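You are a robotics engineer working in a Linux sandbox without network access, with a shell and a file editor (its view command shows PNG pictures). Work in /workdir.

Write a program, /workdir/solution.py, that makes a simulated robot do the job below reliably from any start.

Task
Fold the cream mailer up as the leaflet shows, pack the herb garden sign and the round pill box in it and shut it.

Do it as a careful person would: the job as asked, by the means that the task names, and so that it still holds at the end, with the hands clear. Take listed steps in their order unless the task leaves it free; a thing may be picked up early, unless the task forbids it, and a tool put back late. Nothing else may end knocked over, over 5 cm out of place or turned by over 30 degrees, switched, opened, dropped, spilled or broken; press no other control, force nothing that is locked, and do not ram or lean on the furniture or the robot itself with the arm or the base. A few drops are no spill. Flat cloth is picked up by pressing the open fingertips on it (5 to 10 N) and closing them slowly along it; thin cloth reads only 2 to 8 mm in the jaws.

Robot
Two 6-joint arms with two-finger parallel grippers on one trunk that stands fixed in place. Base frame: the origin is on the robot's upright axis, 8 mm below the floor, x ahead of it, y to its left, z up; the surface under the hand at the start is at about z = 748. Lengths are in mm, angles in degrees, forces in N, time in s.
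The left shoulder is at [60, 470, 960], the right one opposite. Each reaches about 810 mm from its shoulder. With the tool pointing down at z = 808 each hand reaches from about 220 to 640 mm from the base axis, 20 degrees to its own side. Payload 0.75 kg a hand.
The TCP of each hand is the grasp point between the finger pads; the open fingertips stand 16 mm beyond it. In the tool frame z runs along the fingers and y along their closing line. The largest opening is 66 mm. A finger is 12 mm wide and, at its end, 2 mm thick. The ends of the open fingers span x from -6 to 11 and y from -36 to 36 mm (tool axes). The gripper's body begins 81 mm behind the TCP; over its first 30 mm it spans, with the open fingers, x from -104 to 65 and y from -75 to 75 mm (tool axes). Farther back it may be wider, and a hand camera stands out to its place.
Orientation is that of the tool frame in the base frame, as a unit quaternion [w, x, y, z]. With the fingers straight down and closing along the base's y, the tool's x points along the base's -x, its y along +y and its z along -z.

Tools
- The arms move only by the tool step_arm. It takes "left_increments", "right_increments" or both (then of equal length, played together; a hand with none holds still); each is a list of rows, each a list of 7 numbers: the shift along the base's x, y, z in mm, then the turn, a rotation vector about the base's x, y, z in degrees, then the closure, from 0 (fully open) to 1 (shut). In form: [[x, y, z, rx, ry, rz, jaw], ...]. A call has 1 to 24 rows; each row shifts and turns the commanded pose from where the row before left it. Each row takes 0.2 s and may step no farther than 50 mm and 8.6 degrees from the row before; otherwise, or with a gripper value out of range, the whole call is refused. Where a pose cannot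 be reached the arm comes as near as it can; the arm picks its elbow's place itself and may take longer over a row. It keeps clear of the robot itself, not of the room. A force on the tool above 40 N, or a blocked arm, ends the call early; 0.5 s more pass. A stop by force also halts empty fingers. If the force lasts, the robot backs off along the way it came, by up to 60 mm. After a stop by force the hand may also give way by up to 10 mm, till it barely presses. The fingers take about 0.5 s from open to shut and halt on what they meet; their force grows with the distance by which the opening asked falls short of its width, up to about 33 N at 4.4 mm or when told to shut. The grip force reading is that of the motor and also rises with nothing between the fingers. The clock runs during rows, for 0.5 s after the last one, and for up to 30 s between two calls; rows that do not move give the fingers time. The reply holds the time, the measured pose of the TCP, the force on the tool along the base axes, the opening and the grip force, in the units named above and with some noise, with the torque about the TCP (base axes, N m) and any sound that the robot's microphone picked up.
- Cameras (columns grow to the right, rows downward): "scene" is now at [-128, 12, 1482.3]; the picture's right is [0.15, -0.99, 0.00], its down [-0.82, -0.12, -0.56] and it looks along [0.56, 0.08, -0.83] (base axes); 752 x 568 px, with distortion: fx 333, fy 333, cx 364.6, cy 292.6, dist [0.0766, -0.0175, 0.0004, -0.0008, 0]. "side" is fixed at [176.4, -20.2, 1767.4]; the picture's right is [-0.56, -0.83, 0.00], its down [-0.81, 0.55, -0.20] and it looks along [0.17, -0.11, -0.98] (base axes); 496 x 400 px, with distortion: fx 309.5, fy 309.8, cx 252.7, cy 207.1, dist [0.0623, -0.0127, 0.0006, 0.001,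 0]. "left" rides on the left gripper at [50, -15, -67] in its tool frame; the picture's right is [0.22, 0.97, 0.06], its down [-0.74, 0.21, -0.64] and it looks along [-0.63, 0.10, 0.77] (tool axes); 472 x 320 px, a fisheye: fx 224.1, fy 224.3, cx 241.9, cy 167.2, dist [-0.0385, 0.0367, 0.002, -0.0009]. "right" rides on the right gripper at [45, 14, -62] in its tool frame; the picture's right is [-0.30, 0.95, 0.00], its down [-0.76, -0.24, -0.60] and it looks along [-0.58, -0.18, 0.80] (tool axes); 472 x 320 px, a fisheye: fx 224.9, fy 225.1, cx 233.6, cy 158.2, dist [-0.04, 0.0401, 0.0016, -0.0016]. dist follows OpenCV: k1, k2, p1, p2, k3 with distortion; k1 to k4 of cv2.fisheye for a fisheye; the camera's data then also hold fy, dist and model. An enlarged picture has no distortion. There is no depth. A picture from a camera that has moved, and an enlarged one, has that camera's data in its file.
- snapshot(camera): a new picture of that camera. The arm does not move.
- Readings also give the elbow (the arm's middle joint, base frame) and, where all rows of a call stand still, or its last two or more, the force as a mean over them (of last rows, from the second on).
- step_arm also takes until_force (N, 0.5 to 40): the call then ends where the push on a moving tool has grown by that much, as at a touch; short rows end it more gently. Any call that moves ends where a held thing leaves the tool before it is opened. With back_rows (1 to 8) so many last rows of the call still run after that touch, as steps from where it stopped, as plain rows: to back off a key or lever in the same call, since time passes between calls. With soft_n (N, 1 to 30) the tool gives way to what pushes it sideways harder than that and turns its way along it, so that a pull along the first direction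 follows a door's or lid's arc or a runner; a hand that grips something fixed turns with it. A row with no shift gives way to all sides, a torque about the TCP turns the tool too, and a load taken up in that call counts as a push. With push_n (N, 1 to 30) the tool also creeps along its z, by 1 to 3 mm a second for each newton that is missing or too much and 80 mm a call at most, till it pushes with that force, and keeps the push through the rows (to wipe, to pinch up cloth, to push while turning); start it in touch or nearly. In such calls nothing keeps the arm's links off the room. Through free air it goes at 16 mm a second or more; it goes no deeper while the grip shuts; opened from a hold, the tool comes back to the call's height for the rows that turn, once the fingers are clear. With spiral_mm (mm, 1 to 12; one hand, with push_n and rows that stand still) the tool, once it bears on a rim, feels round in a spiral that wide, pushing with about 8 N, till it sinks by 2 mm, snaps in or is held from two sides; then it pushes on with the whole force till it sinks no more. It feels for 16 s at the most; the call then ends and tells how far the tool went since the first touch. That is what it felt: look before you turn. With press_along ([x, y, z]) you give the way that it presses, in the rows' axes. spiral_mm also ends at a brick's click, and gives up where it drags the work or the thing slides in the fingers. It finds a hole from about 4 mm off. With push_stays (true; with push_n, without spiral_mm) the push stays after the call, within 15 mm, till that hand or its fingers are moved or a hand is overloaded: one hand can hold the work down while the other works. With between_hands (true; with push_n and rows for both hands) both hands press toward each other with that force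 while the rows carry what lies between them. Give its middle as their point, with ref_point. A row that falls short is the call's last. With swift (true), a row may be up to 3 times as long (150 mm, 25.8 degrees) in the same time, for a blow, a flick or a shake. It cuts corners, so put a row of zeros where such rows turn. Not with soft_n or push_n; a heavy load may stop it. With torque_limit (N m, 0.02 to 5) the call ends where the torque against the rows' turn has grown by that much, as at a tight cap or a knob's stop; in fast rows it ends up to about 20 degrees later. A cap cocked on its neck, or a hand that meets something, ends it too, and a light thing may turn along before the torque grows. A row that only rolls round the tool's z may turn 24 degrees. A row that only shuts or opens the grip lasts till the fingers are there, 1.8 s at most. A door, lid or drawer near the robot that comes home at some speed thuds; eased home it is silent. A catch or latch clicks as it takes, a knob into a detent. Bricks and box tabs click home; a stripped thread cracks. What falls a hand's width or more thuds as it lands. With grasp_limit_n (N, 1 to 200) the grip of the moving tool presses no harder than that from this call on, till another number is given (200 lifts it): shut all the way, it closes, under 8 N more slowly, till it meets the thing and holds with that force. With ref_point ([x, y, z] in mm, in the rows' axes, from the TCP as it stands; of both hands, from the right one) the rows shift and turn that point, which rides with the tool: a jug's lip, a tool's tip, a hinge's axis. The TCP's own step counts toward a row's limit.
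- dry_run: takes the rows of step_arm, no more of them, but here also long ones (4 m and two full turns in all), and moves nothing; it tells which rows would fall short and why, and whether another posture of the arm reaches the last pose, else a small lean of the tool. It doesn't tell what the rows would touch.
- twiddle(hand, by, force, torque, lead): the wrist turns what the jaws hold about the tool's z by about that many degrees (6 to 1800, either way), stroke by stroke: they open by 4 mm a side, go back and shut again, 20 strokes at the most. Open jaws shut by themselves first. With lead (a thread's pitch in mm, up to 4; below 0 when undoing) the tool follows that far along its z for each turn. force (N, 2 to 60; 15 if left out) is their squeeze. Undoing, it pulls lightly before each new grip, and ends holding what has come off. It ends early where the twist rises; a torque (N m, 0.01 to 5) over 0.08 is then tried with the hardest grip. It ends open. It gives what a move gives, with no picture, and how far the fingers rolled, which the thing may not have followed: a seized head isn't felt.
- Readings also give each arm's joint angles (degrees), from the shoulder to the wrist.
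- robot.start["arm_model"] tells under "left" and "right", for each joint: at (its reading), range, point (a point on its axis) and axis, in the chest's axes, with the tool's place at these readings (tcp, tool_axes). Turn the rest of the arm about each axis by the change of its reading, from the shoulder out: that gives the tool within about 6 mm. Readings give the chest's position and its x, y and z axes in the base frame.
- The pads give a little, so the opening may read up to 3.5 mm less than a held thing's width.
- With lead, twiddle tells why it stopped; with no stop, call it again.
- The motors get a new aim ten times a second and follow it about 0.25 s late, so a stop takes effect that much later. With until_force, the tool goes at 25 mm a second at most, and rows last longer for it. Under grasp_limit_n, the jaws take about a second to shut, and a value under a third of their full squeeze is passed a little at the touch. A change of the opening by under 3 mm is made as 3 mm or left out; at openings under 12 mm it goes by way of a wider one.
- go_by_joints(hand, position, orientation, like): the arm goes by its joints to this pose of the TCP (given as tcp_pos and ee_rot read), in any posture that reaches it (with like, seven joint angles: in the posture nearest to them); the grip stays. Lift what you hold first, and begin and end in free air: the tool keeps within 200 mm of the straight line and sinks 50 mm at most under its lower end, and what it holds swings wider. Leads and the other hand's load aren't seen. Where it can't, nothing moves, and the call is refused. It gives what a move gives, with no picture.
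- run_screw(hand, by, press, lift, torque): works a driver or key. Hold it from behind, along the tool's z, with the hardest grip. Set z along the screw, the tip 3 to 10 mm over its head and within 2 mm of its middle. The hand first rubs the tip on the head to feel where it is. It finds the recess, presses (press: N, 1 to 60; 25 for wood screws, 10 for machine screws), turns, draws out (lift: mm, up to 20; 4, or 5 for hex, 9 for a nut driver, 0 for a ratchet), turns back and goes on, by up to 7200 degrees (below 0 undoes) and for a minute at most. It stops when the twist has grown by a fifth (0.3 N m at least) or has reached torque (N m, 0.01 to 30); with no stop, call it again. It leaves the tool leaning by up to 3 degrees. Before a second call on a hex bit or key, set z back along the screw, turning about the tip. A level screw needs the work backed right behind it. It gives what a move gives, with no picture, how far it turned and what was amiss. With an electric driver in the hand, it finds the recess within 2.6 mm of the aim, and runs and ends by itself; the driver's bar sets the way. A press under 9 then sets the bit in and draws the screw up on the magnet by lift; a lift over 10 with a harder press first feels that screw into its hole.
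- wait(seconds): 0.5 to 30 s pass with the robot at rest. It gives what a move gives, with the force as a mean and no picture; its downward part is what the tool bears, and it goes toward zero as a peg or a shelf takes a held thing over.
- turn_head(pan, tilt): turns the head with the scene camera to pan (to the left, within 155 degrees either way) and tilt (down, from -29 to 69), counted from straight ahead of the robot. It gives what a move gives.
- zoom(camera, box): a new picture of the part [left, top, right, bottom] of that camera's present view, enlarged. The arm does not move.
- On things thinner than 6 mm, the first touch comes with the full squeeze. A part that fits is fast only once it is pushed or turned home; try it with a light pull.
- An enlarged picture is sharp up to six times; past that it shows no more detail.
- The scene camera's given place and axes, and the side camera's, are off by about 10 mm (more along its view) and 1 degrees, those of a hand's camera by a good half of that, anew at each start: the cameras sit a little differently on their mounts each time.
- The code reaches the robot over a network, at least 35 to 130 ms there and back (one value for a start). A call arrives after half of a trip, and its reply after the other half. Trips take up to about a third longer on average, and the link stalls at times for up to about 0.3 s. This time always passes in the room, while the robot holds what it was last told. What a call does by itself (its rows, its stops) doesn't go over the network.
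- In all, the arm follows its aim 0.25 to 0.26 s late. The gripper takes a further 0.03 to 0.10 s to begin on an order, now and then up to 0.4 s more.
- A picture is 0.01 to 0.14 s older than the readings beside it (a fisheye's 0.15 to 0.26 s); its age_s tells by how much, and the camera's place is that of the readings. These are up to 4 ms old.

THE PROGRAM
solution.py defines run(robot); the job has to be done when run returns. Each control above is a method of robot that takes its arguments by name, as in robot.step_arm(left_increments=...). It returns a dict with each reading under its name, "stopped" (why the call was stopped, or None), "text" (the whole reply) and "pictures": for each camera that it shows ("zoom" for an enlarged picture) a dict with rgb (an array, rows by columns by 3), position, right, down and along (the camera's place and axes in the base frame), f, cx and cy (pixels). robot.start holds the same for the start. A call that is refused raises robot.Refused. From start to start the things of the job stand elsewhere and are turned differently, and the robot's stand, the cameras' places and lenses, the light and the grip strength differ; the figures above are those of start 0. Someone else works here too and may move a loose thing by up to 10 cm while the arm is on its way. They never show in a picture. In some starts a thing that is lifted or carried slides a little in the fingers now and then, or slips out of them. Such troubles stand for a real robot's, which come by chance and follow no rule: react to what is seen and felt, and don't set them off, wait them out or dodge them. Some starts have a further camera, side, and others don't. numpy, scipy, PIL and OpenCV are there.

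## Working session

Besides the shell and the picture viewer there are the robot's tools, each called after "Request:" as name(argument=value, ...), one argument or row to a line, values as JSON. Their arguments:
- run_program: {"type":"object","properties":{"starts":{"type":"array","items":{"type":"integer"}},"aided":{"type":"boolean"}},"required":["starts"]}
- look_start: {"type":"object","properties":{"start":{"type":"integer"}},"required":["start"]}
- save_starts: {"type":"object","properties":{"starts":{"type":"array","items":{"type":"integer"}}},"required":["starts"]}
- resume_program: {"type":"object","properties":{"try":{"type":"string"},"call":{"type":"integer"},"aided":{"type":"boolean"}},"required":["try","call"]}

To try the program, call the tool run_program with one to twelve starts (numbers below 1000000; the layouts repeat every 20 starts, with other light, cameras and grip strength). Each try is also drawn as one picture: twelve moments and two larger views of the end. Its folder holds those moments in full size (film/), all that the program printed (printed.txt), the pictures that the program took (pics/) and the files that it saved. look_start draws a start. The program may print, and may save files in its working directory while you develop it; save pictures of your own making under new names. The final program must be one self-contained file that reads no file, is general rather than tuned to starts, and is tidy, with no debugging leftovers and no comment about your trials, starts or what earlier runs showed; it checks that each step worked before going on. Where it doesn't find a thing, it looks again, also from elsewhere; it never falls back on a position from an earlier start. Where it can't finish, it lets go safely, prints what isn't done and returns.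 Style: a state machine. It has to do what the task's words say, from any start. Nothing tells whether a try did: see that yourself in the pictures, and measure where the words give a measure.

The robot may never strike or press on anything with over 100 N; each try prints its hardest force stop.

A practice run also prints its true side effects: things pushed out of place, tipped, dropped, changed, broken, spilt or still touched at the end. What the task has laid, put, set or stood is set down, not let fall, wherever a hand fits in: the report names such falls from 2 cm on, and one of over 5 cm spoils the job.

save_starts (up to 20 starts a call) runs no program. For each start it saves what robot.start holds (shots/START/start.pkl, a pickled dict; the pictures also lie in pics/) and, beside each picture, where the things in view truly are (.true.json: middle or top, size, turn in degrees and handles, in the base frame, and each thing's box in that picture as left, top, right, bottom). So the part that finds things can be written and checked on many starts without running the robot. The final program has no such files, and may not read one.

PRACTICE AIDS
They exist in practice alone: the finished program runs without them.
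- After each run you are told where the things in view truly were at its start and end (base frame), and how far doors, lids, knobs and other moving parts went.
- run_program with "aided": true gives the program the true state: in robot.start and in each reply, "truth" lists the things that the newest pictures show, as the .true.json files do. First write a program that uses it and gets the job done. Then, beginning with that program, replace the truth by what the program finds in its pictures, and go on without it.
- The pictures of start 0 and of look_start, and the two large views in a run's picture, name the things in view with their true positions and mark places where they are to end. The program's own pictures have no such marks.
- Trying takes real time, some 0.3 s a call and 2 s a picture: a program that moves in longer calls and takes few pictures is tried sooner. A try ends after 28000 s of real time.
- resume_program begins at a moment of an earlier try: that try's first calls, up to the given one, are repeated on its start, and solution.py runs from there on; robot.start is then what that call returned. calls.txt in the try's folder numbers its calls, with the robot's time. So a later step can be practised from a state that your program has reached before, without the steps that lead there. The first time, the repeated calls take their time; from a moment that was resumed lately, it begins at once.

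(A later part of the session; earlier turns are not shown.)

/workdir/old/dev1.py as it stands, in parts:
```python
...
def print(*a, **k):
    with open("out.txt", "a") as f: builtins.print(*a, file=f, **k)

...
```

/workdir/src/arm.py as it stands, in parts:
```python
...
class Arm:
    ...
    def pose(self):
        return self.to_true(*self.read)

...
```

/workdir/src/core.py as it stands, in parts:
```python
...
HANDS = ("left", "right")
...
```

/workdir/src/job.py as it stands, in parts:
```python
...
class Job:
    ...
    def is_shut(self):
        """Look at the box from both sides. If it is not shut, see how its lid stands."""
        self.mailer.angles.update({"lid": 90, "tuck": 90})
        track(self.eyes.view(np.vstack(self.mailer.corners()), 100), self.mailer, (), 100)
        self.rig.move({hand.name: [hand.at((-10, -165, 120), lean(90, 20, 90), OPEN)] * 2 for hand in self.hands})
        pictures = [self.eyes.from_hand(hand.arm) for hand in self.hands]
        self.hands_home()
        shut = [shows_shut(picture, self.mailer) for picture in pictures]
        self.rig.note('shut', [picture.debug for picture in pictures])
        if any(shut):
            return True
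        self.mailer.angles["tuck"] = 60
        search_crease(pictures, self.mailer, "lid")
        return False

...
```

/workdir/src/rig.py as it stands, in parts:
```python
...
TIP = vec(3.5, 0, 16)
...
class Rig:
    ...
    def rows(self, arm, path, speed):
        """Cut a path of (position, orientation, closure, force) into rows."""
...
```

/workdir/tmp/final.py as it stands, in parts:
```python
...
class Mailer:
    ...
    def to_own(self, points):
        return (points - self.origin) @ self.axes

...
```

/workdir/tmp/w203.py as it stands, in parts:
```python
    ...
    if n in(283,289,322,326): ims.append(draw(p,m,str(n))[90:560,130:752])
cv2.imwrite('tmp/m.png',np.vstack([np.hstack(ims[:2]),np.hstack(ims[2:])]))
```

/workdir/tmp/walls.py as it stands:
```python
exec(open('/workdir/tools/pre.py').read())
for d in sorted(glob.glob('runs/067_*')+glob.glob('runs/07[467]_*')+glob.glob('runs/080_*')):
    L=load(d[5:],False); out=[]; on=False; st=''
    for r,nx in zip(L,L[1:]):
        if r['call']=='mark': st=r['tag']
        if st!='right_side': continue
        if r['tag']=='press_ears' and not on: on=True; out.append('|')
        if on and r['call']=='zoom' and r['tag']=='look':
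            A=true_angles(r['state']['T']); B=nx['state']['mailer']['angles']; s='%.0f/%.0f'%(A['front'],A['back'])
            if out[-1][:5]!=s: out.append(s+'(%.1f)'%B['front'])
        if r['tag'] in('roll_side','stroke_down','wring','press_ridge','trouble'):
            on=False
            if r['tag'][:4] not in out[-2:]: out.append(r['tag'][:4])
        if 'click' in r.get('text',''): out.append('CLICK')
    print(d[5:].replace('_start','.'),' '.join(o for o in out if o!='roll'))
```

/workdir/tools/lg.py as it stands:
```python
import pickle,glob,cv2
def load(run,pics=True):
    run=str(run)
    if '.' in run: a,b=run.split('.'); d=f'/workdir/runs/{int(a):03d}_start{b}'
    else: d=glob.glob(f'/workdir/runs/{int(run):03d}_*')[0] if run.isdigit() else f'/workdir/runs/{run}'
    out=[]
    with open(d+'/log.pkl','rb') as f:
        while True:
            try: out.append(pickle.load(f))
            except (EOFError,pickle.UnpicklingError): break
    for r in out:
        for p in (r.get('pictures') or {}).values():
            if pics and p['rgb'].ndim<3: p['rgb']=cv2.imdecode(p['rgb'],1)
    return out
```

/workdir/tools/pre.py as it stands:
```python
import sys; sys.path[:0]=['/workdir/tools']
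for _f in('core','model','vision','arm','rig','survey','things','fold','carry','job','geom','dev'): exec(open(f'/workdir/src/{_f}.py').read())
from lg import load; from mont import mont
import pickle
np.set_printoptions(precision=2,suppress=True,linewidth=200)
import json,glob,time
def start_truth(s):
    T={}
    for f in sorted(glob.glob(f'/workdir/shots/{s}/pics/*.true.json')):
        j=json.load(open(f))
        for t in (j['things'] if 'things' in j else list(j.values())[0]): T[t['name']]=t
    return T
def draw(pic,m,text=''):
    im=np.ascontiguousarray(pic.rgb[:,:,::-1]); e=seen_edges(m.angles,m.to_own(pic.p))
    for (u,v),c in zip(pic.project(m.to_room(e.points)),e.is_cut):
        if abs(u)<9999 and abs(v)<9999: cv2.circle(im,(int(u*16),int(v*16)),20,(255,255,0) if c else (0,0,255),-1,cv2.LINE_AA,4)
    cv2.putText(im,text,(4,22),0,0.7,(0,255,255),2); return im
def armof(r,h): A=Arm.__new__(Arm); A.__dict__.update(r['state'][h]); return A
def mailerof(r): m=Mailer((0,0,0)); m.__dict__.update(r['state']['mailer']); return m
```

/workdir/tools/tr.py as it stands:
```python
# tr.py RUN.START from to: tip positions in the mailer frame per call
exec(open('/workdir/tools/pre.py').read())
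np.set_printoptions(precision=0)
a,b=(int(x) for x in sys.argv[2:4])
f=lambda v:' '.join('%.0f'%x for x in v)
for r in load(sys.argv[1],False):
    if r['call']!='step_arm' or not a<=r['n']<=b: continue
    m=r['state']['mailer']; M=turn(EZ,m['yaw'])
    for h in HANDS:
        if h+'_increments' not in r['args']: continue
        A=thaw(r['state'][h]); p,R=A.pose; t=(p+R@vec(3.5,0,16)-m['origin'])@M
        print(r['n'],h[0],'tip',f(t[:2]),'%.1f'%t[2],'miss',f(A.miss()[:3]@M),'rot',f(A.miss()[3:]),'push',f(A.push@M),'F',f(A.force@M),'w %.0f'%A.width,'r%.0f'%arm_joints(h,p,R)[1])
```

Request:
run_program(
  starts=[203,205,216,120,135,4],
  aided=true,
)

```text
start 203: the program ran to its end; ended at 455 s after 307 calls; force stops 0; side effects: none; picture: runs/081_start203/film.png
truly, at the start (base frame, mm): cream mailer middle [374.0, 68.0, 744.0], turned -78.0 degrees; herb garden sign middle [464.0, -240.0, 751.0], turned -119.0 degrees; cream mailer inside top [378.0, 69.0, 745.0], turned -78.0 degrees; round pill box middle [532.0, 322.0, 751.0], turned 115.0 degrees; cream mailer right front ear middle [316.0, -56.0, 744.0], turned to -0.0 degrees (shut 90.0, open 0.0); cream mailer right inner wall middle [413.0, -114.0, 744.0], turned to 0.0 degrees (shut 90.0, open 0.0); cream mailer right wall top middle [406.0, -82.0, 744.0], turned to 0.0 degrees (shut 90.0, open 0.0); cream mailer right outer wall middle [399.0, -49.0, 744.0], turned to -0.0 degrees (shut 90.0, open 0.0); cream mailer front wall middle [292.0, 50.0, 744.0], turned to 0.0 degrees (shut 90.0, open 0.0); cream mailer left inner wall middle [335.0, 250.0, 744.0], turned to 0.0 degrees (shut 90.0, open 0.0); cream mailer right back ear middle [478.0, -21.0, 744.0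], turned to 0.0 degrees (shut 90.0, open 0.0); cream mailer left wall top middle [342.0, 217.0, 744.0], turned to 0.0 degrees (shut 90.0, open 0.0); cream mailer left back ear middle [433.0, 191.0, 744.0], turned to 0.0 degrees (shut 90.0, open 0.0); cream mailer left outer wall middle [349.0, 184.0, 744.0], turned to -0.0 degrees (shut 90.0, open 0.0); cream mailer left lid wing middle [518.0, 200.0, 744.0], turned to 0.0 degrees (shut 90.0, open 0.0); cream mailer left front ear middle [270.0, 157.0, 744.0], turned to -0.0 degrees (shut 90.0, open 0.0)
truly, at the end (base frame, mm): cream mailer middle [425.0, -28.0, 744.0], turned -85.0 degrees; herb garden sign middle [472.0, -397.0, 751.0], turned -120.0 degrees; cream mailer inside top [429.0, -27.0, 745.0], turned -85.0 degrees; round pill box middle [532.0, 322.0, 751.0], turned 115.0 degrees; cream mailer left inner wall middle [410.0, 158.0, 745.0], turned to 0.2 degrees (shut 90.0, open 0.0); cream mailer left lid wing middle [470.0, 76.0, 857.0], turned to -0.1 degrees (shut 90.0, open 0.0); cream mailer left wall top middle [412.0, 125.0, 744.0], turned to 0.2 degrees (shut 90.0, open 0.0); cream mailer right lid wing middle [486.0, -122.0, 857.0], turned to 1.2 degrees (shut 90.0, open 0.0); cream mailer right wall top middle [432.0, -112.0, 805.0], turned to 79.9 degrees (shut 90.0, open 0.0); cream mailer right front ear middle [401.0, -115.0, 773.0], turned to 89.5 degrees (shut 90.0, open 0.0); cream mailer right outer wall middle [432.0, -116.0, 774.0], turned to 89.6 degrees (shut 90.0, open 0.0); cream mailer left outer wall middle [415.0, 91.0, 744.0], turned to 0.8 degrees (shut 90.0, open 0.0); cream mailer left front ear middle [387.0, 57.0, 773.0], turned to 83.1 degrees (shut 90.0, open 0.0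); cream mailer right inner wall middle [432.0, -109.0, 776.0], turned to 99.3 degrees (shut 90.0, open 0.0); cream mailer left back ear middle [448.0, 61.0, 772.0], turned to 87.5 degrees (shut 90.0, open 0.0); cream mailer right back ear middle [462.0, -110.0, 772.0], turned to 89.5 degrees (shut 90.0, open 0.0)
truly, parts that move: cream mailer right front ear turns from 90 (shut) to 0 (open) degrees: -0 at the start, -5.8 to 162.1 on the way, 89.5 at the end; cream mailer right inner wall turns from 90 (shut) to 0 (open) degrees: 0 at the start, 0 to 109.3 on the way, 99.3 at the end; cream mailer right wall top turns from 90 (shut) to 0 (open) degrees: 0 at the start, 0 to 98 on the way, 79.9 at the end; cream mailer right outer wall turns from 90 (shut) to 0 (open) degrees: -0 at the start, -0 to 93.6 on the way, 89.6 at the end; cream mailer front wall turns from 90 (shut) to 0 (open) degrees: 0 at the start, 0 to 140.8 on the way, 88.9 at the end; cream mailer left inner wall turns from 90 (shut) to 0 (open) degrees: 0 at the start, 0 to 3.4 on the way, 0.2 at the end; cream mailer right back ear turns from 90 (shut) to 0 (open) degrees: 0 at the start, -11.4 to 168.2 on the way, 89.5 at the end; cream mailer left wall top turns from 90 (shut) to 0 (open) degrees: 0 at the start, -0.3 to 2.2 on the way, 0.2 at the end

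start 205: the program ran to its end; ended at 431 s after 299 calls; force stops 0; side effects: none; picture: runs/081_start205/film.png
truly, at the start (base frame, mm): cream mailer middle [348.0, 54.0, 742.0], turned -86.0 degrees; herb garden sign middle [432.0, -274.0, 748.0], turned 37.0 degrees; cream mailer inside top [352.0, 54.0, 744.0], turned -86.0 degrees; round pill box middle [316.0, 391.0, 750.0], turned 17.0 degrees; cream mailer right front ear middle [272.0, -60.0, 742.0], turned to -0.0 degrees (shut 90.0, open 0.0); cream mailer right outer wall middle [356.0, -65.0, 742.0], turned to -0.0 degrees (shut 90.0, open 0.0); cream mailer right wall top middle [358.0, -99.0, 742.0], turned to 0.0 degrees (shut 90.0, open 0.0); cream mailer right inner wall middle [361.0, -132.0, 742.0], turned to 0.0 degrees (shut 90.0, open 0.0); cream mailer front wall middle [264.0, 48.0, 742.0], turned to -0.0 degrees (shut 90.0, open 0.0); cream mailer left outer wall middle [340.0, 173.0, 742.0], turned to -0.0 degrees (shut 90.0, open 0.0); cream mailer left wall top middle [337.0, 206.0, 742.0], turned to 0.0 degrees (shut 90.0, open 0.0); cream mailer left front ear middle [258.0, 157.0, 742.0], turned to -0.0 degrees (shut 90.0, open 0.0); cream mailer left inner wall middle [335.0, 240.0, 742.0], turned to 0.0 degrees (shut 90.0, open 0.0); cream mailer right back ear middle [438.0, -49.0, 742.0], turned to 0.0 degrees (shut 90.0, open 0.0); cream mailer left back ear middle [423.0, 168.0, 742.0], turned to 0.0 degrees (shut 90.0, open 0.0); cream mailer back wall middle [432.0, 60.0, 742.0], turned to -0.0 degrees (shut 90.0, open 0.0)
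truly, at the end (base frame, mm): cream mailer middle [410.0, -22.0, 742.0], turned -86.0 degrees; herb garden sign middle [464.0, -378.0, 748.0], turned 37.0 degrees; cream mailer inside top [414.0, -22.0, 744.0], turned -86.0 degrees; round pill box middle [316.0, 391.0, 750.0], turned 17.0 degrees; cream mailer left inner wall middle [397.0, 164.0, 744.0], turned to 0.3 degrees (shut 90.0, open 0.0); cream mailer left lid wing middle [462.0, 81.0, 856.0], turned to 0.0 degrees (shut 90.0, open 0.0); cream mailer left wall top middle [399.0, 130.0, 743.0], turned to 0.2 degrees (shut 90.0, open 0.0); cream mailer right lid wing middle [477.0, -117.0, 856.0], turned to -0.2 degrees (shut 90.0, open 0.0); cream mailer right wall top middle [416.0, -107.0, 804.0], turned to 80.1 degrees (shut 90.0, open 0.0); cream mailer left outer wall middle [402.0, 97.0, 743.0], turned to 0.7 degrees (shut 90.0, open 0.0); cream mailer left front ear middle [373.0, 63.0, 772.0], turned to 82.5 degrees (shut 90.0, open 0.0); cream mailer right front ear middle [385.0, -109.0, 772.0], turned to 89.5 degrees (shut 90.0, open 0.0); cream mailer right outer wall middle [417.0, -110.0, 773.0], turned to 89.6 degrees (shut 90.0, open 0.0); cream mailer left back ear middle [435.0, 66.0, 773.0], turned to 87.5 degrees (shut 90.0, open 0.0); cream mailer right inner wall middle [416.0, -103.0, 775.0], turned to 99.2 degrees (shut 90.0, open 0.0); cream mailer right back ear middle [448.0, -105.0, 773.0], turned to 89.5 degrees (shut 90.0, open 0.0)
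truly, parts that move: cream mailer right front ear turns from 90 (shut) to 0 (open) degrees: -0 at the start, -5.4 to 163.4 on the way, 89.5 at the end; cream mailer right outer wall turns from 90 (shut) to 0 (open) degrees: -0 at the start, -0 to 94.9 on the way, 89.6 at the end; cream mailer right wall top turns from 90 (shut) to 0 (open) degrees: 0 at the start, -0.2 to 99.1 on the way, 80.1 at the end; cream mailer right inner wall turns from 90 (shut) to 0 (open) degrees: 0 at the start, 0 to 106.6 on the way, 99.2 at the end; cream mailer front wall turns from 90 (shut) to 0 (open) degrees: -0 at the start, -0 to 140.7 on the way, 88.1 at the end; cream mailer left outer wall turns from 90 (shut) to 0 (open) degrees: -0 at the start, -5.5 to 3.9 on the way, 0.7 at the end; cream mailer left wall top turns from 90 (shut) to 0 (open) degrees: 0 at the start, -0.3 to 1.7 on the way, 0.2 at the end; cream mailer left front ear turns from 90 (shut) to 0 (open) degrees: -0 at the start, -5.4 to 160.9 on the way, 82.5 at the end

start 216: the program ran to its end; ended at 411 s after 275 calls; force stops 0; side effects: none; picture: runs/081_start216/film.png
truly, at the start (base frame, mm): cream mailer middle [374.0, 13.0, 750.0], turned -116.0 degrees; herb garden sign middle [459.0, -272.0, 757.0], turned -152.0 degrees; cream mailer inside top [377.0, 11.0, 752.0], turned -116.0 degrees; round pill box middle [418.0, 285.0, 758.0], turned 3.0 degrees; cream mailer left front ear middle [345.0, 147.0, 750.0], turned to -0.0 degrees (shut 90.0, open 0.0); cream mailer left wall top middle [439.0, 151.0, 750.0], turned to 0.0 degrees (shut 90.0, open 0.0); cream mailer left outer wall middle [425.0, 120.0, 750.0], turned to -0.0 degrees (shut 90.0, open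 0.0); cream mailer left inner wall middle [454.0, 181.0, 750.0], turned to 0.0 degrees (shut 90.0, open 0.0); cream mailer right inner wall middle [293.0, -155.0, 750.0], turned to 0.0 degrees (shut 90.0, open 0.0); cream mailer right wall top middle [308.0, -125.0, 750.0], turned to 0.0 degrees (shut 90.0, open 0.0); cream mailer right outer wall middle [322.0, -95.0, 750.0], turned to -0.0 degrees (shut 90.0, open 0.0); cream mailer right back ear middle [402.0, -121.0, 750.0], turned to 0.0 degrees (shut 90.0, open 0.0); cream mailer front wall middle [298.0, 49.0, 750.0], turned to 0.0 degrees (shut 90.0, open 0.0); cream mailer left back ear middle [495.0, 75.0, 750.0], turned to 0.0 degrees (shut 90.0, open 0.0); cream mailer right front ear middle [252.0, -50.0, 750.0], turned to -0.0 degrees (shut 90.0, open 0.0); cream mailer right lid wing middle [482.0, -149.0, 750.0], turned to 0.0 degrees (shut 90.0, open 0.0)
truly, at the end (base frame, mm): cream mailer middle [405.0, -21.0, 750.0], turned -87.0 degrees; herb garden sign middle [479.0, -377.0, 757.0], turned -152.0 degrees; cream mailer inside top [409.0, -21.0, 752.0], turned -87.0 degrees; round pill box middle [477.0, 294.0, 758.0], turned 3.0 degrees; cream mailer left inner wall middle [396.0, 165.0, 752.0], turned to 0.2 degrees (shut 90.0, open 0.0); cream mailer left lid wing middle [456.0, 81.0, 864.0], turned to 0.0 degrees (shut 90.0, open 0.0); cream mailer right lid wing middle [465.0, -118.0, 864.0], turned to 1.1 degrees (shut 90.0, open 0.0); cream mailer left wall top middle [398.0, 131.0, 751.0], turned to 0.2 degrees (shut 90.0, open 0.0); cream mailer right wall top middle [408.0, -106.0, 812.0], turned to 80.2 degrees (shut 90.0, open 0.0); cream mailer left outer wall middle [399.0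, 98.0, 751.0], turned to 0.7 degrees (shut 90.0, open 0.0); cream mailer right outer wall middle [409.0, -110.0, 781.0], turned to 89.6 degrees (shut 90.0, open 0.0); cream mailer right front ear middle [378.0, -108.0, 779.0], turned to 89.5 degrees (shut 90.0, open 0.0); cream mailer left front ear middle [371.0, 65.0, 779.0], turned to 83.8 degrees (shut 90.0, open 0.0); cream mailer right inner wall middle [408.0, -103.0, 782.0], turned to 99.0 degrees (shut 90.0, open 0.0); cream mailer left back ear middle [431.0, 66.0, 780.0], turned to 88.5 degrees (shut 90.0, open 0.0); cream mailer right back ear middle [439.0, -105.0, 780.0], turned to 89.5 degrees (shut 90.0, open 0.0)
truly, parts that move: cream mailer left front ear turns from 90 (shut) to 0 (open) degrees: -0 at the start, -8.1 to 163.1 on the way, 83.8 at the end; cream mailer left wall top turns from 90 (shut) to 0 (open) degrees: 0 at the start, -0.3 to 1.5 on the way, 0.2 at the end; cream mailer left outer wall turns from 90 (shut) to 0 (open) degrees: -0 at the start, -3.9 to 2.8 on the way, 0.7 at the end; cream mailer left inner wall turns from 90 (shut) to 0 (open) degrees: 0 at the start, 0 to 2.2 on the way, 0.2 at the end; cream mailer right inner wall turns from 90 (shut) to 0 (open) degrees: 0 at the start, 0 to 109.9 on the way, 99 at the end; cream mailer right wall top turns from 90 (shut) to 0 (open) degrees: 0 at the start, 0 to 97.9 on the way, 80.2 at the end; cream mailer right outer wall turns from 90 (shut) to 0 (open) degrees: -0 at the start, -0 to 93.8 on the way, 89.6 at the end; cream mailer right back ear turns from 90 (shut) to 0 (open) degrees: 0 at the start, -11.1 to 168.8 on the way, 89.5 at the end

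start 120: the program ran to its end; ended at 388 s after 274 calls; force stops 0; side effects: none; picture: runs/081_start120/film.png
truly, at the start (base frame, mm): cream mailer middle [312.0, -114.0, 749.0], turned -87.0 degrees; herb garden sign middle [484.0, -354.0, 756.0], turned -8.0 degrees; cream mailer inside top [316.0, -114.0, 751.0], turned -87.0 degrees; round pill box middle [296.0, 233.0, 756.0], turned -1.0 degrees; cream mailer left back ear middle [389.0, -1.0, 749.0], turned to 0.0 degrees (shut 90.0, open 0.0); cream mailer left outer wall middle [306.0, 5.0, 749.0], turned to -0.0 degrees (shut 90.0, open 0.0); cream mailer left wall top middle [304.0, 39.0, 749.0], turned to 0.0 degrees (shut 90.0, open 0.0); cream mailer left inner wall middle [302.0, 72.0, 749.0], turned to 0.0 degrees (shut 90.0, open 0.0); cream mailer right inner wall middle [321.0, -300.0, 749.0], turned to 0.0 degrees (shut 90.0, open 0.0); cream mailer right wall top middle [319.0, -267.0, 749.0], turned to 0.0 degrees (shut 90.0, open 0.0); cream mailer right outer wall middle [318.0, -233.0, 749.0], turned to -0.0 degrees (shut 90.0, open 0.0); cream mailer left front ear middle [223.0, -10.0, 749.0], turned to -0.0 degrees (shut 90.0, open 0.0); cream mailer left lid wing middle [474.0, -6.0, 749.0], turned to 0.0 degrees (shut 90.0, open 0.0); cream mailer right back ear middle [400.0, -218.0, 749.0], turned to 0.0 degrees (shut 90.0, open 0.0); cream mailer back wall middle [396.0, -110.0, 749.0], turned to -0.0 degrees (shut 90.0, open 0.0); cream mailer right front ear middle [234.0, -227.0, 749.0], turned to -0.0 degrees (shut 90.0, open 0.0)
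truly, at the end (base frame, mm): cream mailer middle [394.0, -29.0, 749.0], turned -89.0 degrees; herb garden sign middle [484.0, -354.0, 756.0], turned -8.0 degrees; cream mailer inside top [398.0, -29.0, 751.0], turned -89.0 degrees; round pill box middle [484.0, 281.0, 756.0], turned -1.0 degrees; cream mailer right lid wing middle [450.0, -127.0, 863.0], turned to 0.6 degrees (shut 90.0, open 0.0); cream mailer left inner wall middle [392.0, 158.0, 751.0], turned to 0.3 degrees (shut 90.0, open 0.0); cream mailer left lid wing middle [448.0, 71.0, 863.0], turned to 0.0 degrees (shut 90.0, open 0.0); cream mailer right wall top middle [395.0, -114.0, 811.0], turned to 80.3 degrees (shut 90.0, open 0.0); cream mailer left wall top middle [392.0, 124.0, 750.0], turned to 0.2 degrees (shut 90.0, open 0.0); cream mailer right outer wall middle [395.0, -117.0, 780.0], turned to 89.6 degrees (shut 90.0, open 0.0); cream mailer right front ear middle [364.0, -114.0, 779.0], turned to 89.5 degrees (shut 90.0, open 0.0); cream mailer right inner wall middle [395.0, -110.0, 782.0], turned to 98.9 degrees (shut 90.0, open 0.0); cream mailer right back ear middle [426.0, -113.0, 779.0], turned to 89.5 degrees (shut 90.0, open 0.0); cream mailer left outer wall middle [393.0, 90.0, 750.0], turned to 0.8 degrees (shut 90.0, open 0.0); cream mailer left front ear middle [362.0, 58.0, 779.0], turned to 84.0 degrees (shut 90.0, open 0.0); cream mailer left back ear middle [424.0, 58.0, 779.0], turned to 87.3 degrees (shut 90.0, open 0.0)
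truly, parts that move: cream mailer left back ear turns from 90 (shut) to 0 (open) degrees: 0 at the start, -9.7 to 170.5 on the way, 87.3 at the end; cream mailer left outer wall turns from 90 (shut) to 0 (open) degrees: -0 at the start, -6 to 3.7 on the way, 0.8 at the end; cream mailer left wall top turns from 90 (shut) to 0 (open) degrees: 0 at the start, -0.3 to 1.8 on the way, 0.2 at the end; cream mailer left inner wall turns from 90 (shut) to 0 (open) degrees: 0 at the start, 0 to 2.8 on the way, 0.3 at the end; cream mailer right inner wall turns from 90 (shut) to 0 (open) degrees: 0 at the start, 0 to 106.2 on the way, 98.9 at the end; cream mailer right wall top turns from 90 (shut) to 0 (open) degrees: 0 at the start, 0 to 99.5 on the way, 80.3 at the end; cream mailer right outer wall turns from 90 (shut) to 0 (open) degrees: -0 at the start, -0 to 94.8 on the way, 89.6 at the end; cream mailer left front ear turns from 90 (shut) to 0 (open) degrees: -0 at the start, -5.6 to 163.9 on the way, 84 at the end

start 135: the program ran to its end; ended at 400 s after 279 calls; force stops 0; side effects: none; picture: runs/081_start135/film.png
truly, at the start (base frame, mm): cream mailer middle [312.0, 28.0, 737.0], turned -125.0 degrees; herb garden sign middle [345.0, -277.0, 743.0], turned -70.0 degrees; cream mailer inside top [315.0, 26.0, 739.0], turned -125.0 degrees; round pill box middle [307.0, 318.0, 744.0], turned -139.0 degrees; cream mailer right back ear middle [318.0, -109.0, 737.0], turned to 0.0 degrees (shut 90.0, open 0.0); cream mailer right lid wing middle [393.0, -149.0, 737.0], turned to 0.0 degrees (shut 90.0, open 0.0); cream mailer back wall middle [382.0, -20.0, 737.0], turned to -0.0 degrees (shut 90.0, open 0.0); cream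 mailer right outer wall middle [244.0, -70.0, 737.0], turned to -0.0 degrees (shut 90.0, open 0.0); cream mailer right wall top middle [225.0, -97.0, 737.0], turned to 0.0 degrees (shut 90.0, open 0.0); cream mailer left front ear middle [306.0, 165.0, 737.0], turned to -0.0 degrees (shut 90.0, open 0.0); cream mailer lid middle [450.0, -68.0, 737.0], turned to -0.0 degrees (shut 90.0, open 0.0); cream mailer right inner wall middle [206.0, -125.0, 737.0], turned to 0.0 degrees (shut 90.0, open 0.0); cream mailer left outer wall middle [380.0, 126.0, 737.0], turned to -0.0 degrees (shut 90.0, open 0.0); cream mailer left wall top middle [399.0, 154.0, 737.0], turned to 0.0 degrees (shut 90.0, open 0.0); cream mailer front wall middle [243.0, 76.0, 737.0], turned to 0.0 degrees (shut 90.0, open 0.0); cream mailer left inner wall middle [418.0, 181.0, 737.0], turned to 0.0 degrees (shut 90.0, open 0.0)
truly, at the end (base frame, mm): cream mailer middle [406.0, -26.0, 737.0], turned -88.0 degrees; herb garden sign middle [284.0, -367.0, 743.0], turned -70.0 degrees; cream mailer inside top [410.0, -26.0, 739.0], turned -88.0 degrees; round pill box middle [307.0, 318.0, 744.0], turned -139.0 degrees; cream mailer left inner wall middle [400.0, 160.0, 739.0], turned to 0.2 degrees (shut 90.0, open 0.0); cream mailer right lid wing middle [465.0, -123.0, 851.0], turned to 0.4 degrees (shut 90.0, open 0.0); cream mailer left lid wing middle [458.0, 76.0, 851.0], turned to 0.0 degrees (shut 90.0, open 0.0); cream mailer right wall top middle [409.0, -111.0, 798.0], turned to 85.2 degrees (shut 90.0, open 0.0); cream mailer left wall top middle [401.0, 127.0, 738.0], turned to 0.2 degrees (shut 90.0, open 0.0); cream mailer right outer wall middle [409.0, -114.0, 768.0], turned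 to 89.6 degrees (shut 90.0, open 0.0); cream mailer right front ear middle [378.0, -112.0, 767.0], turned to 89.5 degrees (shut 90.0, open 0.0); cream mailer right inner wall middle [409.0, -107.0, 769.0], turned to 94.1 degrees (shut 90.0, open 0.0); cream mailer left outer wall middle [402.0, 93.0, 738.0], turned to 0.8 degrees (shut 90.0, open 0.0); cream mailer left front ear middle [372.0, 61.0, 767.0], turned to 83.7 degrees (shut 90.0, open 0.0); cream mailer right back ear middle [440.0, -110.0, 766.0], turned to 89.5 degrees (shut 90.0, open 0.0); cream mailer left back ear middle [433.0, 62.0, 766.0], turned to 86.0 degrees (shut 90.0, open 0.0)
truly, parts that move: cream mailer right back ear turns from 90 (shut) to 0 (open) degrees: 0 at the start, -10.8 to 168.7 on the way, 89.5 at the end; cream mailer right lid wing turns from 90 (shut) to 0 (open) degrees: 0 at the start, -0.1 to 8.5 on the way, 0.4 at the end; cream mailer back wall turns from 90 (shut) to 0 (open) degrees: -0 at the start, -0 to 142.9 on the way, 89.8 at the end; cream mailer right outer wall turns from 90 (shut) to 0 (open) degrees: -0 at the start, -0 to 94 on the way, 89.6 at the end; cream mailer right wall top turns from 90 (shut) to 0 (open) degrees: 0 at the start, -0.4 to 98.3 on the way, 85.2 at the end; cream mailer left front ear turns from 90 (shut) to 0 (open) degrees: -0 at the start, -8.1 to 163.3 on the way, 83.7 at the end; cream mailer lid turns from 90 (shut) to 0 (open) degrees: -0 at the start, -0.8 to 14.4 on the way, -0.6 at the end; cream mailer right inner wall turns from 90 (shut) to 0 (open) degrees: 0 at the start, -0.1 to 109.5 on the way, 94.1 at the end

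start 4: the program ran to its end; ended at 185 s after 147 calls; force stops 0; side effects: none; picture: runs/081_start4/film.png
truly, at the start (base frame, mm): cream mailer middle [295.0, -36.0, 746.0], turned -76.0 degrees; herb garden sign middle [317.0, -338.0, 753.0], turned -151.0 degrees; cream mailer inside top [299.0, -35.0, 748.0], turned -76.0 degrees; round pill box middle [447.0, 217.0, 753.0], turned 14.0 degrees; cream mailer right inner wall middle [339.0, -217.0, 746.0], turned to 0.0 degrees (shut 90.0, open 0.0); cream mailer right wall top middle [331.0, -184.0, 746.0], turned to 0.0 degrees (shut 90.0, open 0.0); cream mailer right outer wall middle [323.0, -152.0, 746.0], turned to -0.0 degrees (shut 90.0, open 0.0); cream mailer left back ear middle [350.0, 89.0, 746.0], turned to 0.0 degrees (shut 90.0, open 0.0); cream mailer right back ear middle [402.0, -122.0, 746.0], turned to 0.0 degrees (shut 90.0, open 0.0); cream mailer left outer wall middle [267.0, 80.0, 746.0], turned to -0.0 degrees (shut 90.0, open 0.0); cream mailer left wall top middle [259.0, 113.0, 746.0], turned to 0.0 degrees (shut 90.0, open 0.0); cream mailer left lid wing middle [434.0, 100.0, 746.0], turned to 0.0 degrees (shut 90.0, open 0.0); cream mailer left inner wall middle [251.0, 145.0, 746.0], turned to 0.0 degrees (shut 90.0, open 0.0); cream mailer right front ear middle [240.0, -161.0, 746.0], turned to -0.0 degrees (shut 90.0, open 0.0); cream mailer back wall middle [377.0, -16.0, 746.0], turned to -0.0 degrees (shut 90.0, open 0.0); cream mailer right lid wing middle [482.0, -93.0, 746.0], turned to 0.0 degrees (shut 90.0, open 0.0)
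truly, at the end (base frame, mm): cream mailer middle [297.0, 149.0, 751.0], turned -97.0 degrees; herb garden sign middle [289.0, -396.0, 753.0], turned -151.0 degrees; cream mailer inside top [301.0, 148.0, 753.0], turned -97.0 degrees; round pill box middle [499.0, 246.0, 753.0], turned 14.0 degrees; cream mailer left back ear middle [392.0, 247.0, 757.0], turned to -1.0 degrees (shut 90.0, open 0.0); cream mailer left outer wall middle [311.0, 267.0, 754.0], turned to -0.5 degrees (shut 90.0, open 0.0); cream mailer left lid wing middle [475.0, 228.0, 762.0], turned to 1.1 degrees (shut 90.0, open 0.0); cream mailer left wall top middle [315.0, 300.0, 755.0], turned to 0.6 degrees (shut 90.0, open 0.0); cream mailer back wall middle [381.0, 139.0, 754.0], turned to 1.4 degrees (shut 90.0, open 0.0); cream mailer left inner wall middle [318.0, 333.0, 756.0], turned to 0.5 degrees (shut 90.0, open 0.0); cream mailer lid middle [464.0, 129.0, 759.0], turned to 0.3 degrees (shut 90.0, open 0.0); cream mailer left front ear middle [227.0, 266.0, 753.0], turned to -0.0 degrees (shut 90.0, open 0.0); cream mailer front wall middle [214.0, 158.0, 749.0], turned to 0.5 degrees (shut 90.0, open 0.0); cream mailer tuck flap middle [542.0, 120.0, 763.0], turned to -0.2 degrees (shut 90.0, open 0.0); cream mailer right back ear middle [368.0, 31.0, 751.0], turned to 1.3 degrees (shut 90.0, open 0.0); cream mailer right lid wing middle [453.0, 31.0, 756.0], turned to 0.0 degrees (shut 90.0, open 0.0)
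truly, parts that move: cream mailer right inner wall turns from 90 (shut) to 0 (open) degrees: 0 at the start, 0 to 0.6 on the way, 0.6 at the end; cream mailer right wall top turns from 90 (shut) to 0 (open) degrees: 0 at the start, 0 to 0.8 on the way, 0.8 at the end; cream mailer right outer wall turns from 90 (shut) to 0 (open) degrees: -0 at the start, -0 to 0.8 on the way, 0.8 at the end; cream mailer left back ear turns from 90 (shut) to 0 (open) degrees: 0 at the start, -1.3 to 0 on the way, -1 at the end; cream mailer right back ear turns from 90 (shut) to 0 (open) degrees: 0 at the start, 0 to 1.3 on the way, 1.3 at the end; cream mailer left outer wall turns from 90 (shut) to 0 (open) degrees: -0 at the start, -1.1 to -0 on the way, -0.5 at the end; cream mailer left wall top turns from 90 (shut) to 0 (open) degrees: 0 at the start, 0 to 0.6 on the way, 0.6 at the end; cream mailer left lid wing turns from 90 (shut) to 0 (open) degrees: 0 at the start, 0 to 1.1 on the way, 1.1 at the end
```

```bash
cd /workdir; cut -c1-190 runs/081_start4/out.txt | tail -42; sed -i "s/sorted(glob.glob('runs.067.*):$/sorted(glob.glob('runs\/081_*')):/" tmp/walls.py; python3 tmp/walls.py | tail -6; grep -c TROUBLE runs/081_*/out.txt
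```

```text
   look 39 0.63 [300.4 -36.7] 14 off [-5.1  2. ] 0.1 back=0
   look 43 0.63 [300.4 -36.7] 14 off [-5.1  2. ] 0.1 
    . 45 herb garden sign True 0.99 [ 322.1 -337.7  743.6] 29.18 0.98
    . 47 herb garden sign True 0.99 [ 322.6 -337.2  743.6] 29.03 0.97
    . 48 down [-2.2 -0.2  3.6]
    . 49 hold 43.9 44.82
    . 50 hold 43.9 44.82
    . 50 aside [ 295.  -395.   743.6] 64.03
    . 51 hold 43.9 44.82
    . 56 round pill box True 1.0 [452.  215.4 743.6] 0.0 1.03
    . 58 round pill box True 1.0 [451.7 215.6 743.6] -0.0 1.03
    . 59 down [-0.2 -0.1  5.7]
    . 60 hold 52.1 52.53
    . 61 hold 52.1 52.53
    . 61 aside [505.  245.  743.6] 60.83
    . 62 hold 52.1 52.53
   look 69 0.63 [300.4 -36.7] 14 off [-5.1  2. ] 0.1 
    . 82 round pill box False 0.58 [260.6 404.  743.6] -0.0 0.99
    . 89 round pill box False 0.76 [294.  408.7 743.6] 0.0 0.99
TROUBLE the round pill box is not to be seen
   == 95 trouble off [-92.  150.3] 8.0 TILT 2 
# 103 t=140 back_wall
   look 104 0.05 [342.6 -35.9] -8 off [-69.8 177.2] 0.7 TILT 2 back=3
   look 105 0.09 [337.2 133.6] 3 off [-39.4  17.3] -9.8 TILT 2 back=15/1
TROUBLE the mailer is not seen well
   == 106 trouble off [-92.  150.3] 8.0 TILT 2 
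# 114 t=151 back_wall
   look 115 0.07 [332.5 -40.5] -17 off [-89.7 170.7] 10.1 TILT 2 back=12/1
   look 116 0.10 [337.6 124.1] 3 off [-39.3  26.9] -9.9 TILT 2 back=92/1
TROUBLE the mailer is not seen well
   == 117 trouble off [-92.  150.3] 8.0 TILT 2 
# 125 t=162 back_wall
   look 126 0.06 [349.1  -3.4] -3 off [-61.2 149. ] -3.5 TILT 2 back=60/1
   look 127 0.09 [338.4 126.4] 1 off [-40.9  23.4] -8.2 TILT 2 back=92/1
TROUBLE the mailer is not seen well
   == 128 trouble off [-92.  150.3] 8.0 TILT 2 
# 136 t=174 back_wall
   look 137 0.06 [348.6 -13. ] -4 off [-61.8 158.4] -3.4 TILT 2 back=51/1
   look 138 0.09 [338.4 136. ] 1 off [-41.2  13.8] -8.1 TILT 2 back=92/1
TROUBLE the mailer is not seen well
   == 139 trouble off [-92.  150.3] 8.0 TILT 2 
GIVE UP
081.120 | 88/90(87.8) stro CLICK
081.135 | 86/87(85.8) 89/90(88.7) stro wrin CLICK
081.203 | 86/88(85.6) 90/91(88.7) stro wrin CLICK
081.205 | 84/84(83.8) 88/88(87.5) stro CLICK
081.216 | 91/90(90.6) stro CLICK
081.4 
runs/081_start120/out.txt:0
runs/081_start135/out.txt:0
runs/081_start203/out.txt:0
runs/081_start205/out.txt:0
runs/081_start216/out.txt:0
runs/081_start4/out.txt:5
```

```bash
cd /workdir && python3 tools/tr.py 81.4 70 94 | cut -c1-130; python3 - <<'E'
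exec(open('/workdir/tools/pre.py').read())
L=load('81.4'); ims=[]
for r in L:
    if 69<=r['n']<=95:
        for k,p in (r.get('pictures') or {}).items():
            T=r['state']['T']; print(r['n'],k,r['tag'],T['cream mailer']['centre'],T['round pill box']['centre'])
            if k=='zoom' or len(ims)<3:
                im=cv2.resize(np.ascontiguousarray(p['rgb'][:,:,::-1]),(560,420)); cv2.putText(im,str(r['n']),(4,22),0,0.7,(0,255,255),2); ims.append(im)
ims=(ims+[ims[0]*0]*4)[:4]
cv2.imwrite('tmp/m.png',np.vstack([np.hstack(ims[:2]),np.hstack(ims[2:])]))
E
```

```text
70 l tip 36 119 18.5 miss 1 -1 3 rot -0 0 0 push 0 0 0 F -0 2 1 w 0 r377
70 r tip 1 -122 16.0 miss 1 -2 0 rot 0 0 -0 push 0 0 0 F -2 0 2 w 0 r353
71 l tip 36 119 6.5 miss 1 -1 1 rot -0 -0 0 push 0 0 -7 F 0 3 8 w 0 r376
71 r tip 3 -121 5.9 miss 3 -1 0 rot 1 -0 -0 push 0 0 -9 F -3 -4 14 w 0 r353
72 l tip 138 95 3.9 miss -0 2 -2 rot -0 0 -0 push 4 -1 -7 F -5 2 8 w 0 r457
72 r tip -14 -96 6.4 miss -5 4 1 rot -0 0 -1 push -2 4 -9 F 3 0 3 w 0 r350
73 l tip -33 252 146.2 miss 0 2 -4 rot 0 -0 -0 push 0 0 0 F 3 -0 -2 w 0 r387
73 r tip 97 -244 149.1 miss -2 -1 -1 rot -0 -0 1 push 0 0 0 F 0 0 -1 w 0 r366
74 l tip -164 391 237.6 miss -1 0 -2 rot 0 0 -0 push 0 0 0 F 2 0 1 w 66 r331
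74 r tip 44 -381 235.4 miss 1 1 -5 rot -0 0 0 push 0 0 0 F 2 1 1 w 66 r330
76 l tip -33 253 147.6 miss -0 3 -2 rot -0 0 -0 push 0 0 0 F -3 -0 -1 w 66 r386
76 r tip 101 -243 150.8 miss 1 -0 1 rot 0 0 0 push 0 0 0 F -2 -2 0 w 66 r369
77 l tip -106 335 169.0 miss 1 1 -1 rot -0 -0 -0 push 0 0 0 F -2 -1 -1 w 66 r409
77 r tip 63 -303 168.0 miss -0 1 -2 rot 0 -0 -0 push 0 0 0 F -2 -1 -0 w 66 r409
80 l tip -35 251 147.9 miss -2 1 -2 rot -0 0 0 push 0 0 0 F -1 -1 1 w 66 r384
80 r tip 99 -243 148.3 miss -0 -1 -2 rot 0 0 0 push 0 0 0 F -1 1 2 w 66 r367
81 l tip -195 390 89.1 miss -1 3 -1 rot 0 -0 -0 push 0 0 0 F 1 -0 1 w 66 r258
83 l tip -33 251 148.0 miss -0 1 -2 rot -0 0 -0 push 0 0 0 F -3 1 0 w 66 r386
83 r tip 99 -244 147.8 miss 0 -1 -2 rot 0 0 0 push 0 0 0 F -0 -0 1 w 66 r367
84 l tip -98 306 167.9 miss 1 1 -2 rot 0 -0 -0 push 0 0 0 F 1 -1 -0 w 66 r325
84 r tip 56 -276 166.4 miss -0 -1 -4 rot -0 -0 0 push 0 0 0 F 2 2 0 w 66 r323
87 l tip -33 250 148.6 miss 0 0 -1 rot 0 0 -0 push 0 0 0 F -3 1 0 w 66 r387
87 r tip 99 -242 150.1 miss -0 1 0 rot 0 0 -0 push 0 0 0 F -2 -2 1 w 66 r368
88 l tip -162 402 89.0 miss -0 1 -1 rot -0 -0 -0 push 0 0 0 F 2 -0 1 w 66 r266
90 l tip -36 251 149.8 miss -3 1 -0 rot -0 0 1 push 0 0 0 F -2 1 -0 w 66 r385
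90 r tip 100 -241 150.4 miss 0 1 0 rot 0 -0 0 push 0 0 0 F -1 -1 1 w 66 r368
91 l tip 0 206 169.8 miss 1 -1 -0 rot -0 -0 0 push 0 0 0 F -3 2 -1 w 66 r468
91 r tip 91 -142 168.5 miss -1 -1 -2 rot 0 -0 0 push 0 0 0 F -2 -3 -0 w 66 r465
94 l tip -31 251 149.0 miss 2 1 -1 rot -0 0 0 push 0 0 0 F 3 -1 0 w 66 r389
94 r tip 100 -243 147.3 miss 1 -0 -3 rot 0 0 0 push 0 0 0 F 3 2 -1 w 66 r368
69 zoom look [295.0, -36.0, 746.0] [499.0, 246.0, 753.0]
75 zoom views [297.0, 149.0, 751.0] [499.0, 246.0, 753.0]
78 left from_hand [297.0, 149.0, 751.0] [499.0, 246.0, 753.0]
79 right from_hand [297.0, 149.0, 751.0] [499.0, 246.0, 753.0]
82 left from_hand [297.0, 149.0, 751.0] [499.0, 246.0, 753.0]
85 left from_hand [297.0, 149.0, 751.0] [499.0, 246.0, 753.0]
86 right from_hand [297.0, 149.0, 751.0] [499.0, 246.0, 753.0]
89 left from_hand [297.0, 149.0, 751.0] [499.0, 246.0, 753.0]
92 left from_hand [297.0, 149.0, 751.0] [499.0, 246.0, 753.0]
93 right from_hand [297.0, 149.0, 751.0] [499.0, 246.0, 753.0]
95 zoom trouble [297.0, 149.0, 751.0] [499.0, 246.0, 753.0]
```

View /workdir/tmp/m.png

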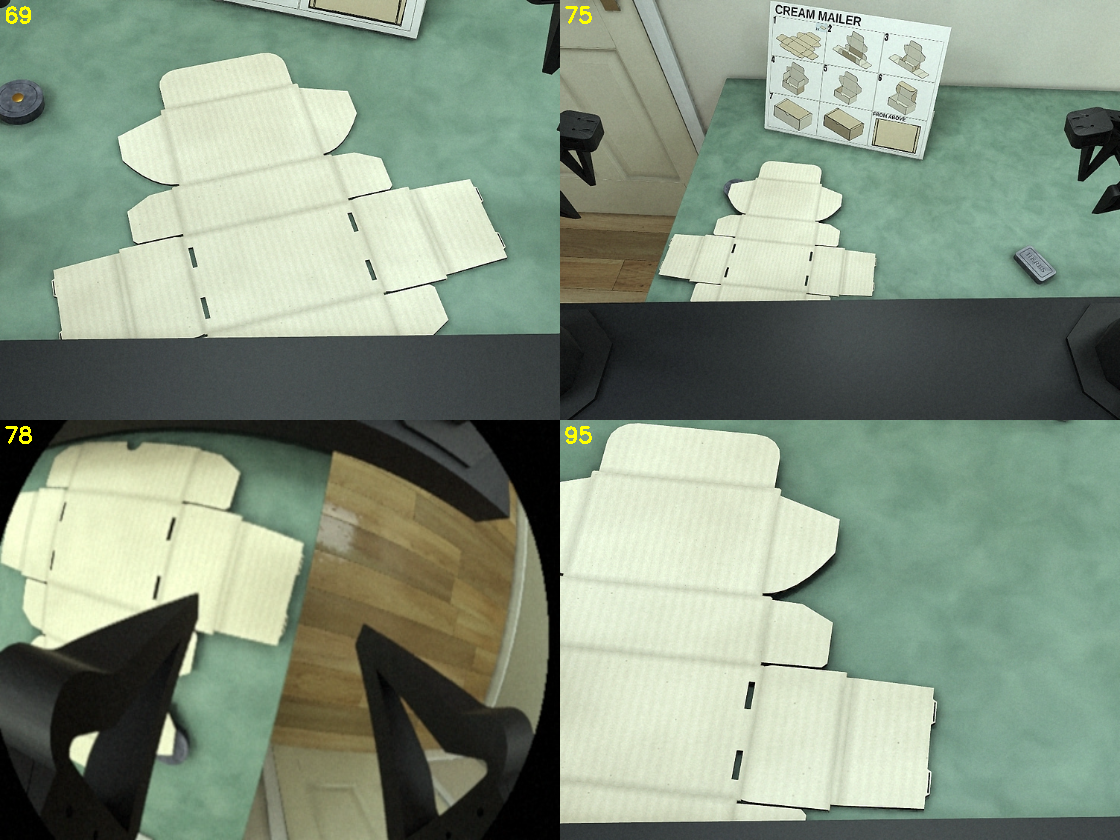

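```bash
cd /workdir && cat > tmp/sl.py <<'E'
exec(open('/workdir/tools/pre.py').read())
import collections
C=collections.Counter(); rows=[]
for d in sorted(glob.glob('runs/067_*')+glob.glob('runs/07[467]_*')+glob.glob('runs/08[01]_*')):
    L=[r for r in load(d[5:],False) if r['call']!='mark']
    for i,r in enumerate(L[:-12]):
        if r['tag']=='slide' and L[i+1]['tag']=='slide' and r['state']['left']['push'][2]<0 and L[i+1]['state']['left']['push'][2]<0:
            k=next((j for j in range(i,len(L)-1) if L[j]['tag']=='look'),None)
            m0,m1=mailerof(r),mailerof(L[k+1])
            for h in HANDS:
                a,b=armof(r,h),armof(L[i+1],h); t=[x.pose[0]+x.pose[1]@TIP for x in (a,b)]
                s,e=m0.to_own(t[0]),m1.to_own(t[1]); spot=min([0,35,-35,85,170],key=lambda x:abs(x-s[0])),abs(s[1])>150
                C[spot]+=1; rows.append((round(e[2]-s[2],1),d[5:],h,s[:2].round(),e[:2].round(),b.force))
print(C,len(rows)); rows.sort(key=lambda r:r[0])
for r in rows[:12]: print(*r)
print(np.percentile([r[0] for r in rows],[5,25,50,75,95]))
print('slip',np.percentile([np.linalg.norm(r[4]-r[3]) for r in rows],[25,50,75,90,97]))
E
python3 tmp/sl.py | cut -c1-220
```

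```text
Counter({(0, np.False_): 338, (85, np.False_): 12, (35, np.False_): 10, (0, np.True_): 3, (-35, np.True_): 1}) 364
-2.6 081_start4 left [ 36. 119.] [ 34. 122.] [-5.7  0.5  8.5]
-2.3 074_start127 left [ 86. 107.] [100. 116.] [-4.9  0.7  5.4]
-2.2 077_start147 left [ 86. 108.] [100. 120.] [-4.7  1.3  6.3]
-1.4 074_start14 left [  1. 124.] [  8. 116.] [-4.8  7.3 12.3]
-1.1 076_start134 left [ -2. 121.] [  9. 112.] [-4.3  7.4 11.8]
-0.9 080_start219 right [   2. -120.] [  15. -122.] [-6.2 -1.9  8.5]
-0.8 067_start5 left [ -1. 121.] [ 18. 107.] [-6.2  8.3 13. ]
-0.7 067_start4 left [ 35. 119.] [ 53. 115.] [-6.2  2.3  9.5]
-0.7 074_start123 left [  0. 121.] [  6. 121.] [-4.3  6.7 10.3]
-0.7 077_start138 right [-189. -168.] [ -40. -144.] [ 0.6  1.2 11.5]
-0.6 074_start121 left [  2. 120.] [  8. 115.] [-2.9  3.2 11.7]
-0.6 076_start134 left [ -2. 119.] [ -2. 120.] [-2.4  3.   9.5]
[-0.48 -0.1   0.1   0.3   0.6 ]
slip [ 2.    4.47 11.79 19.33 37.62]
```

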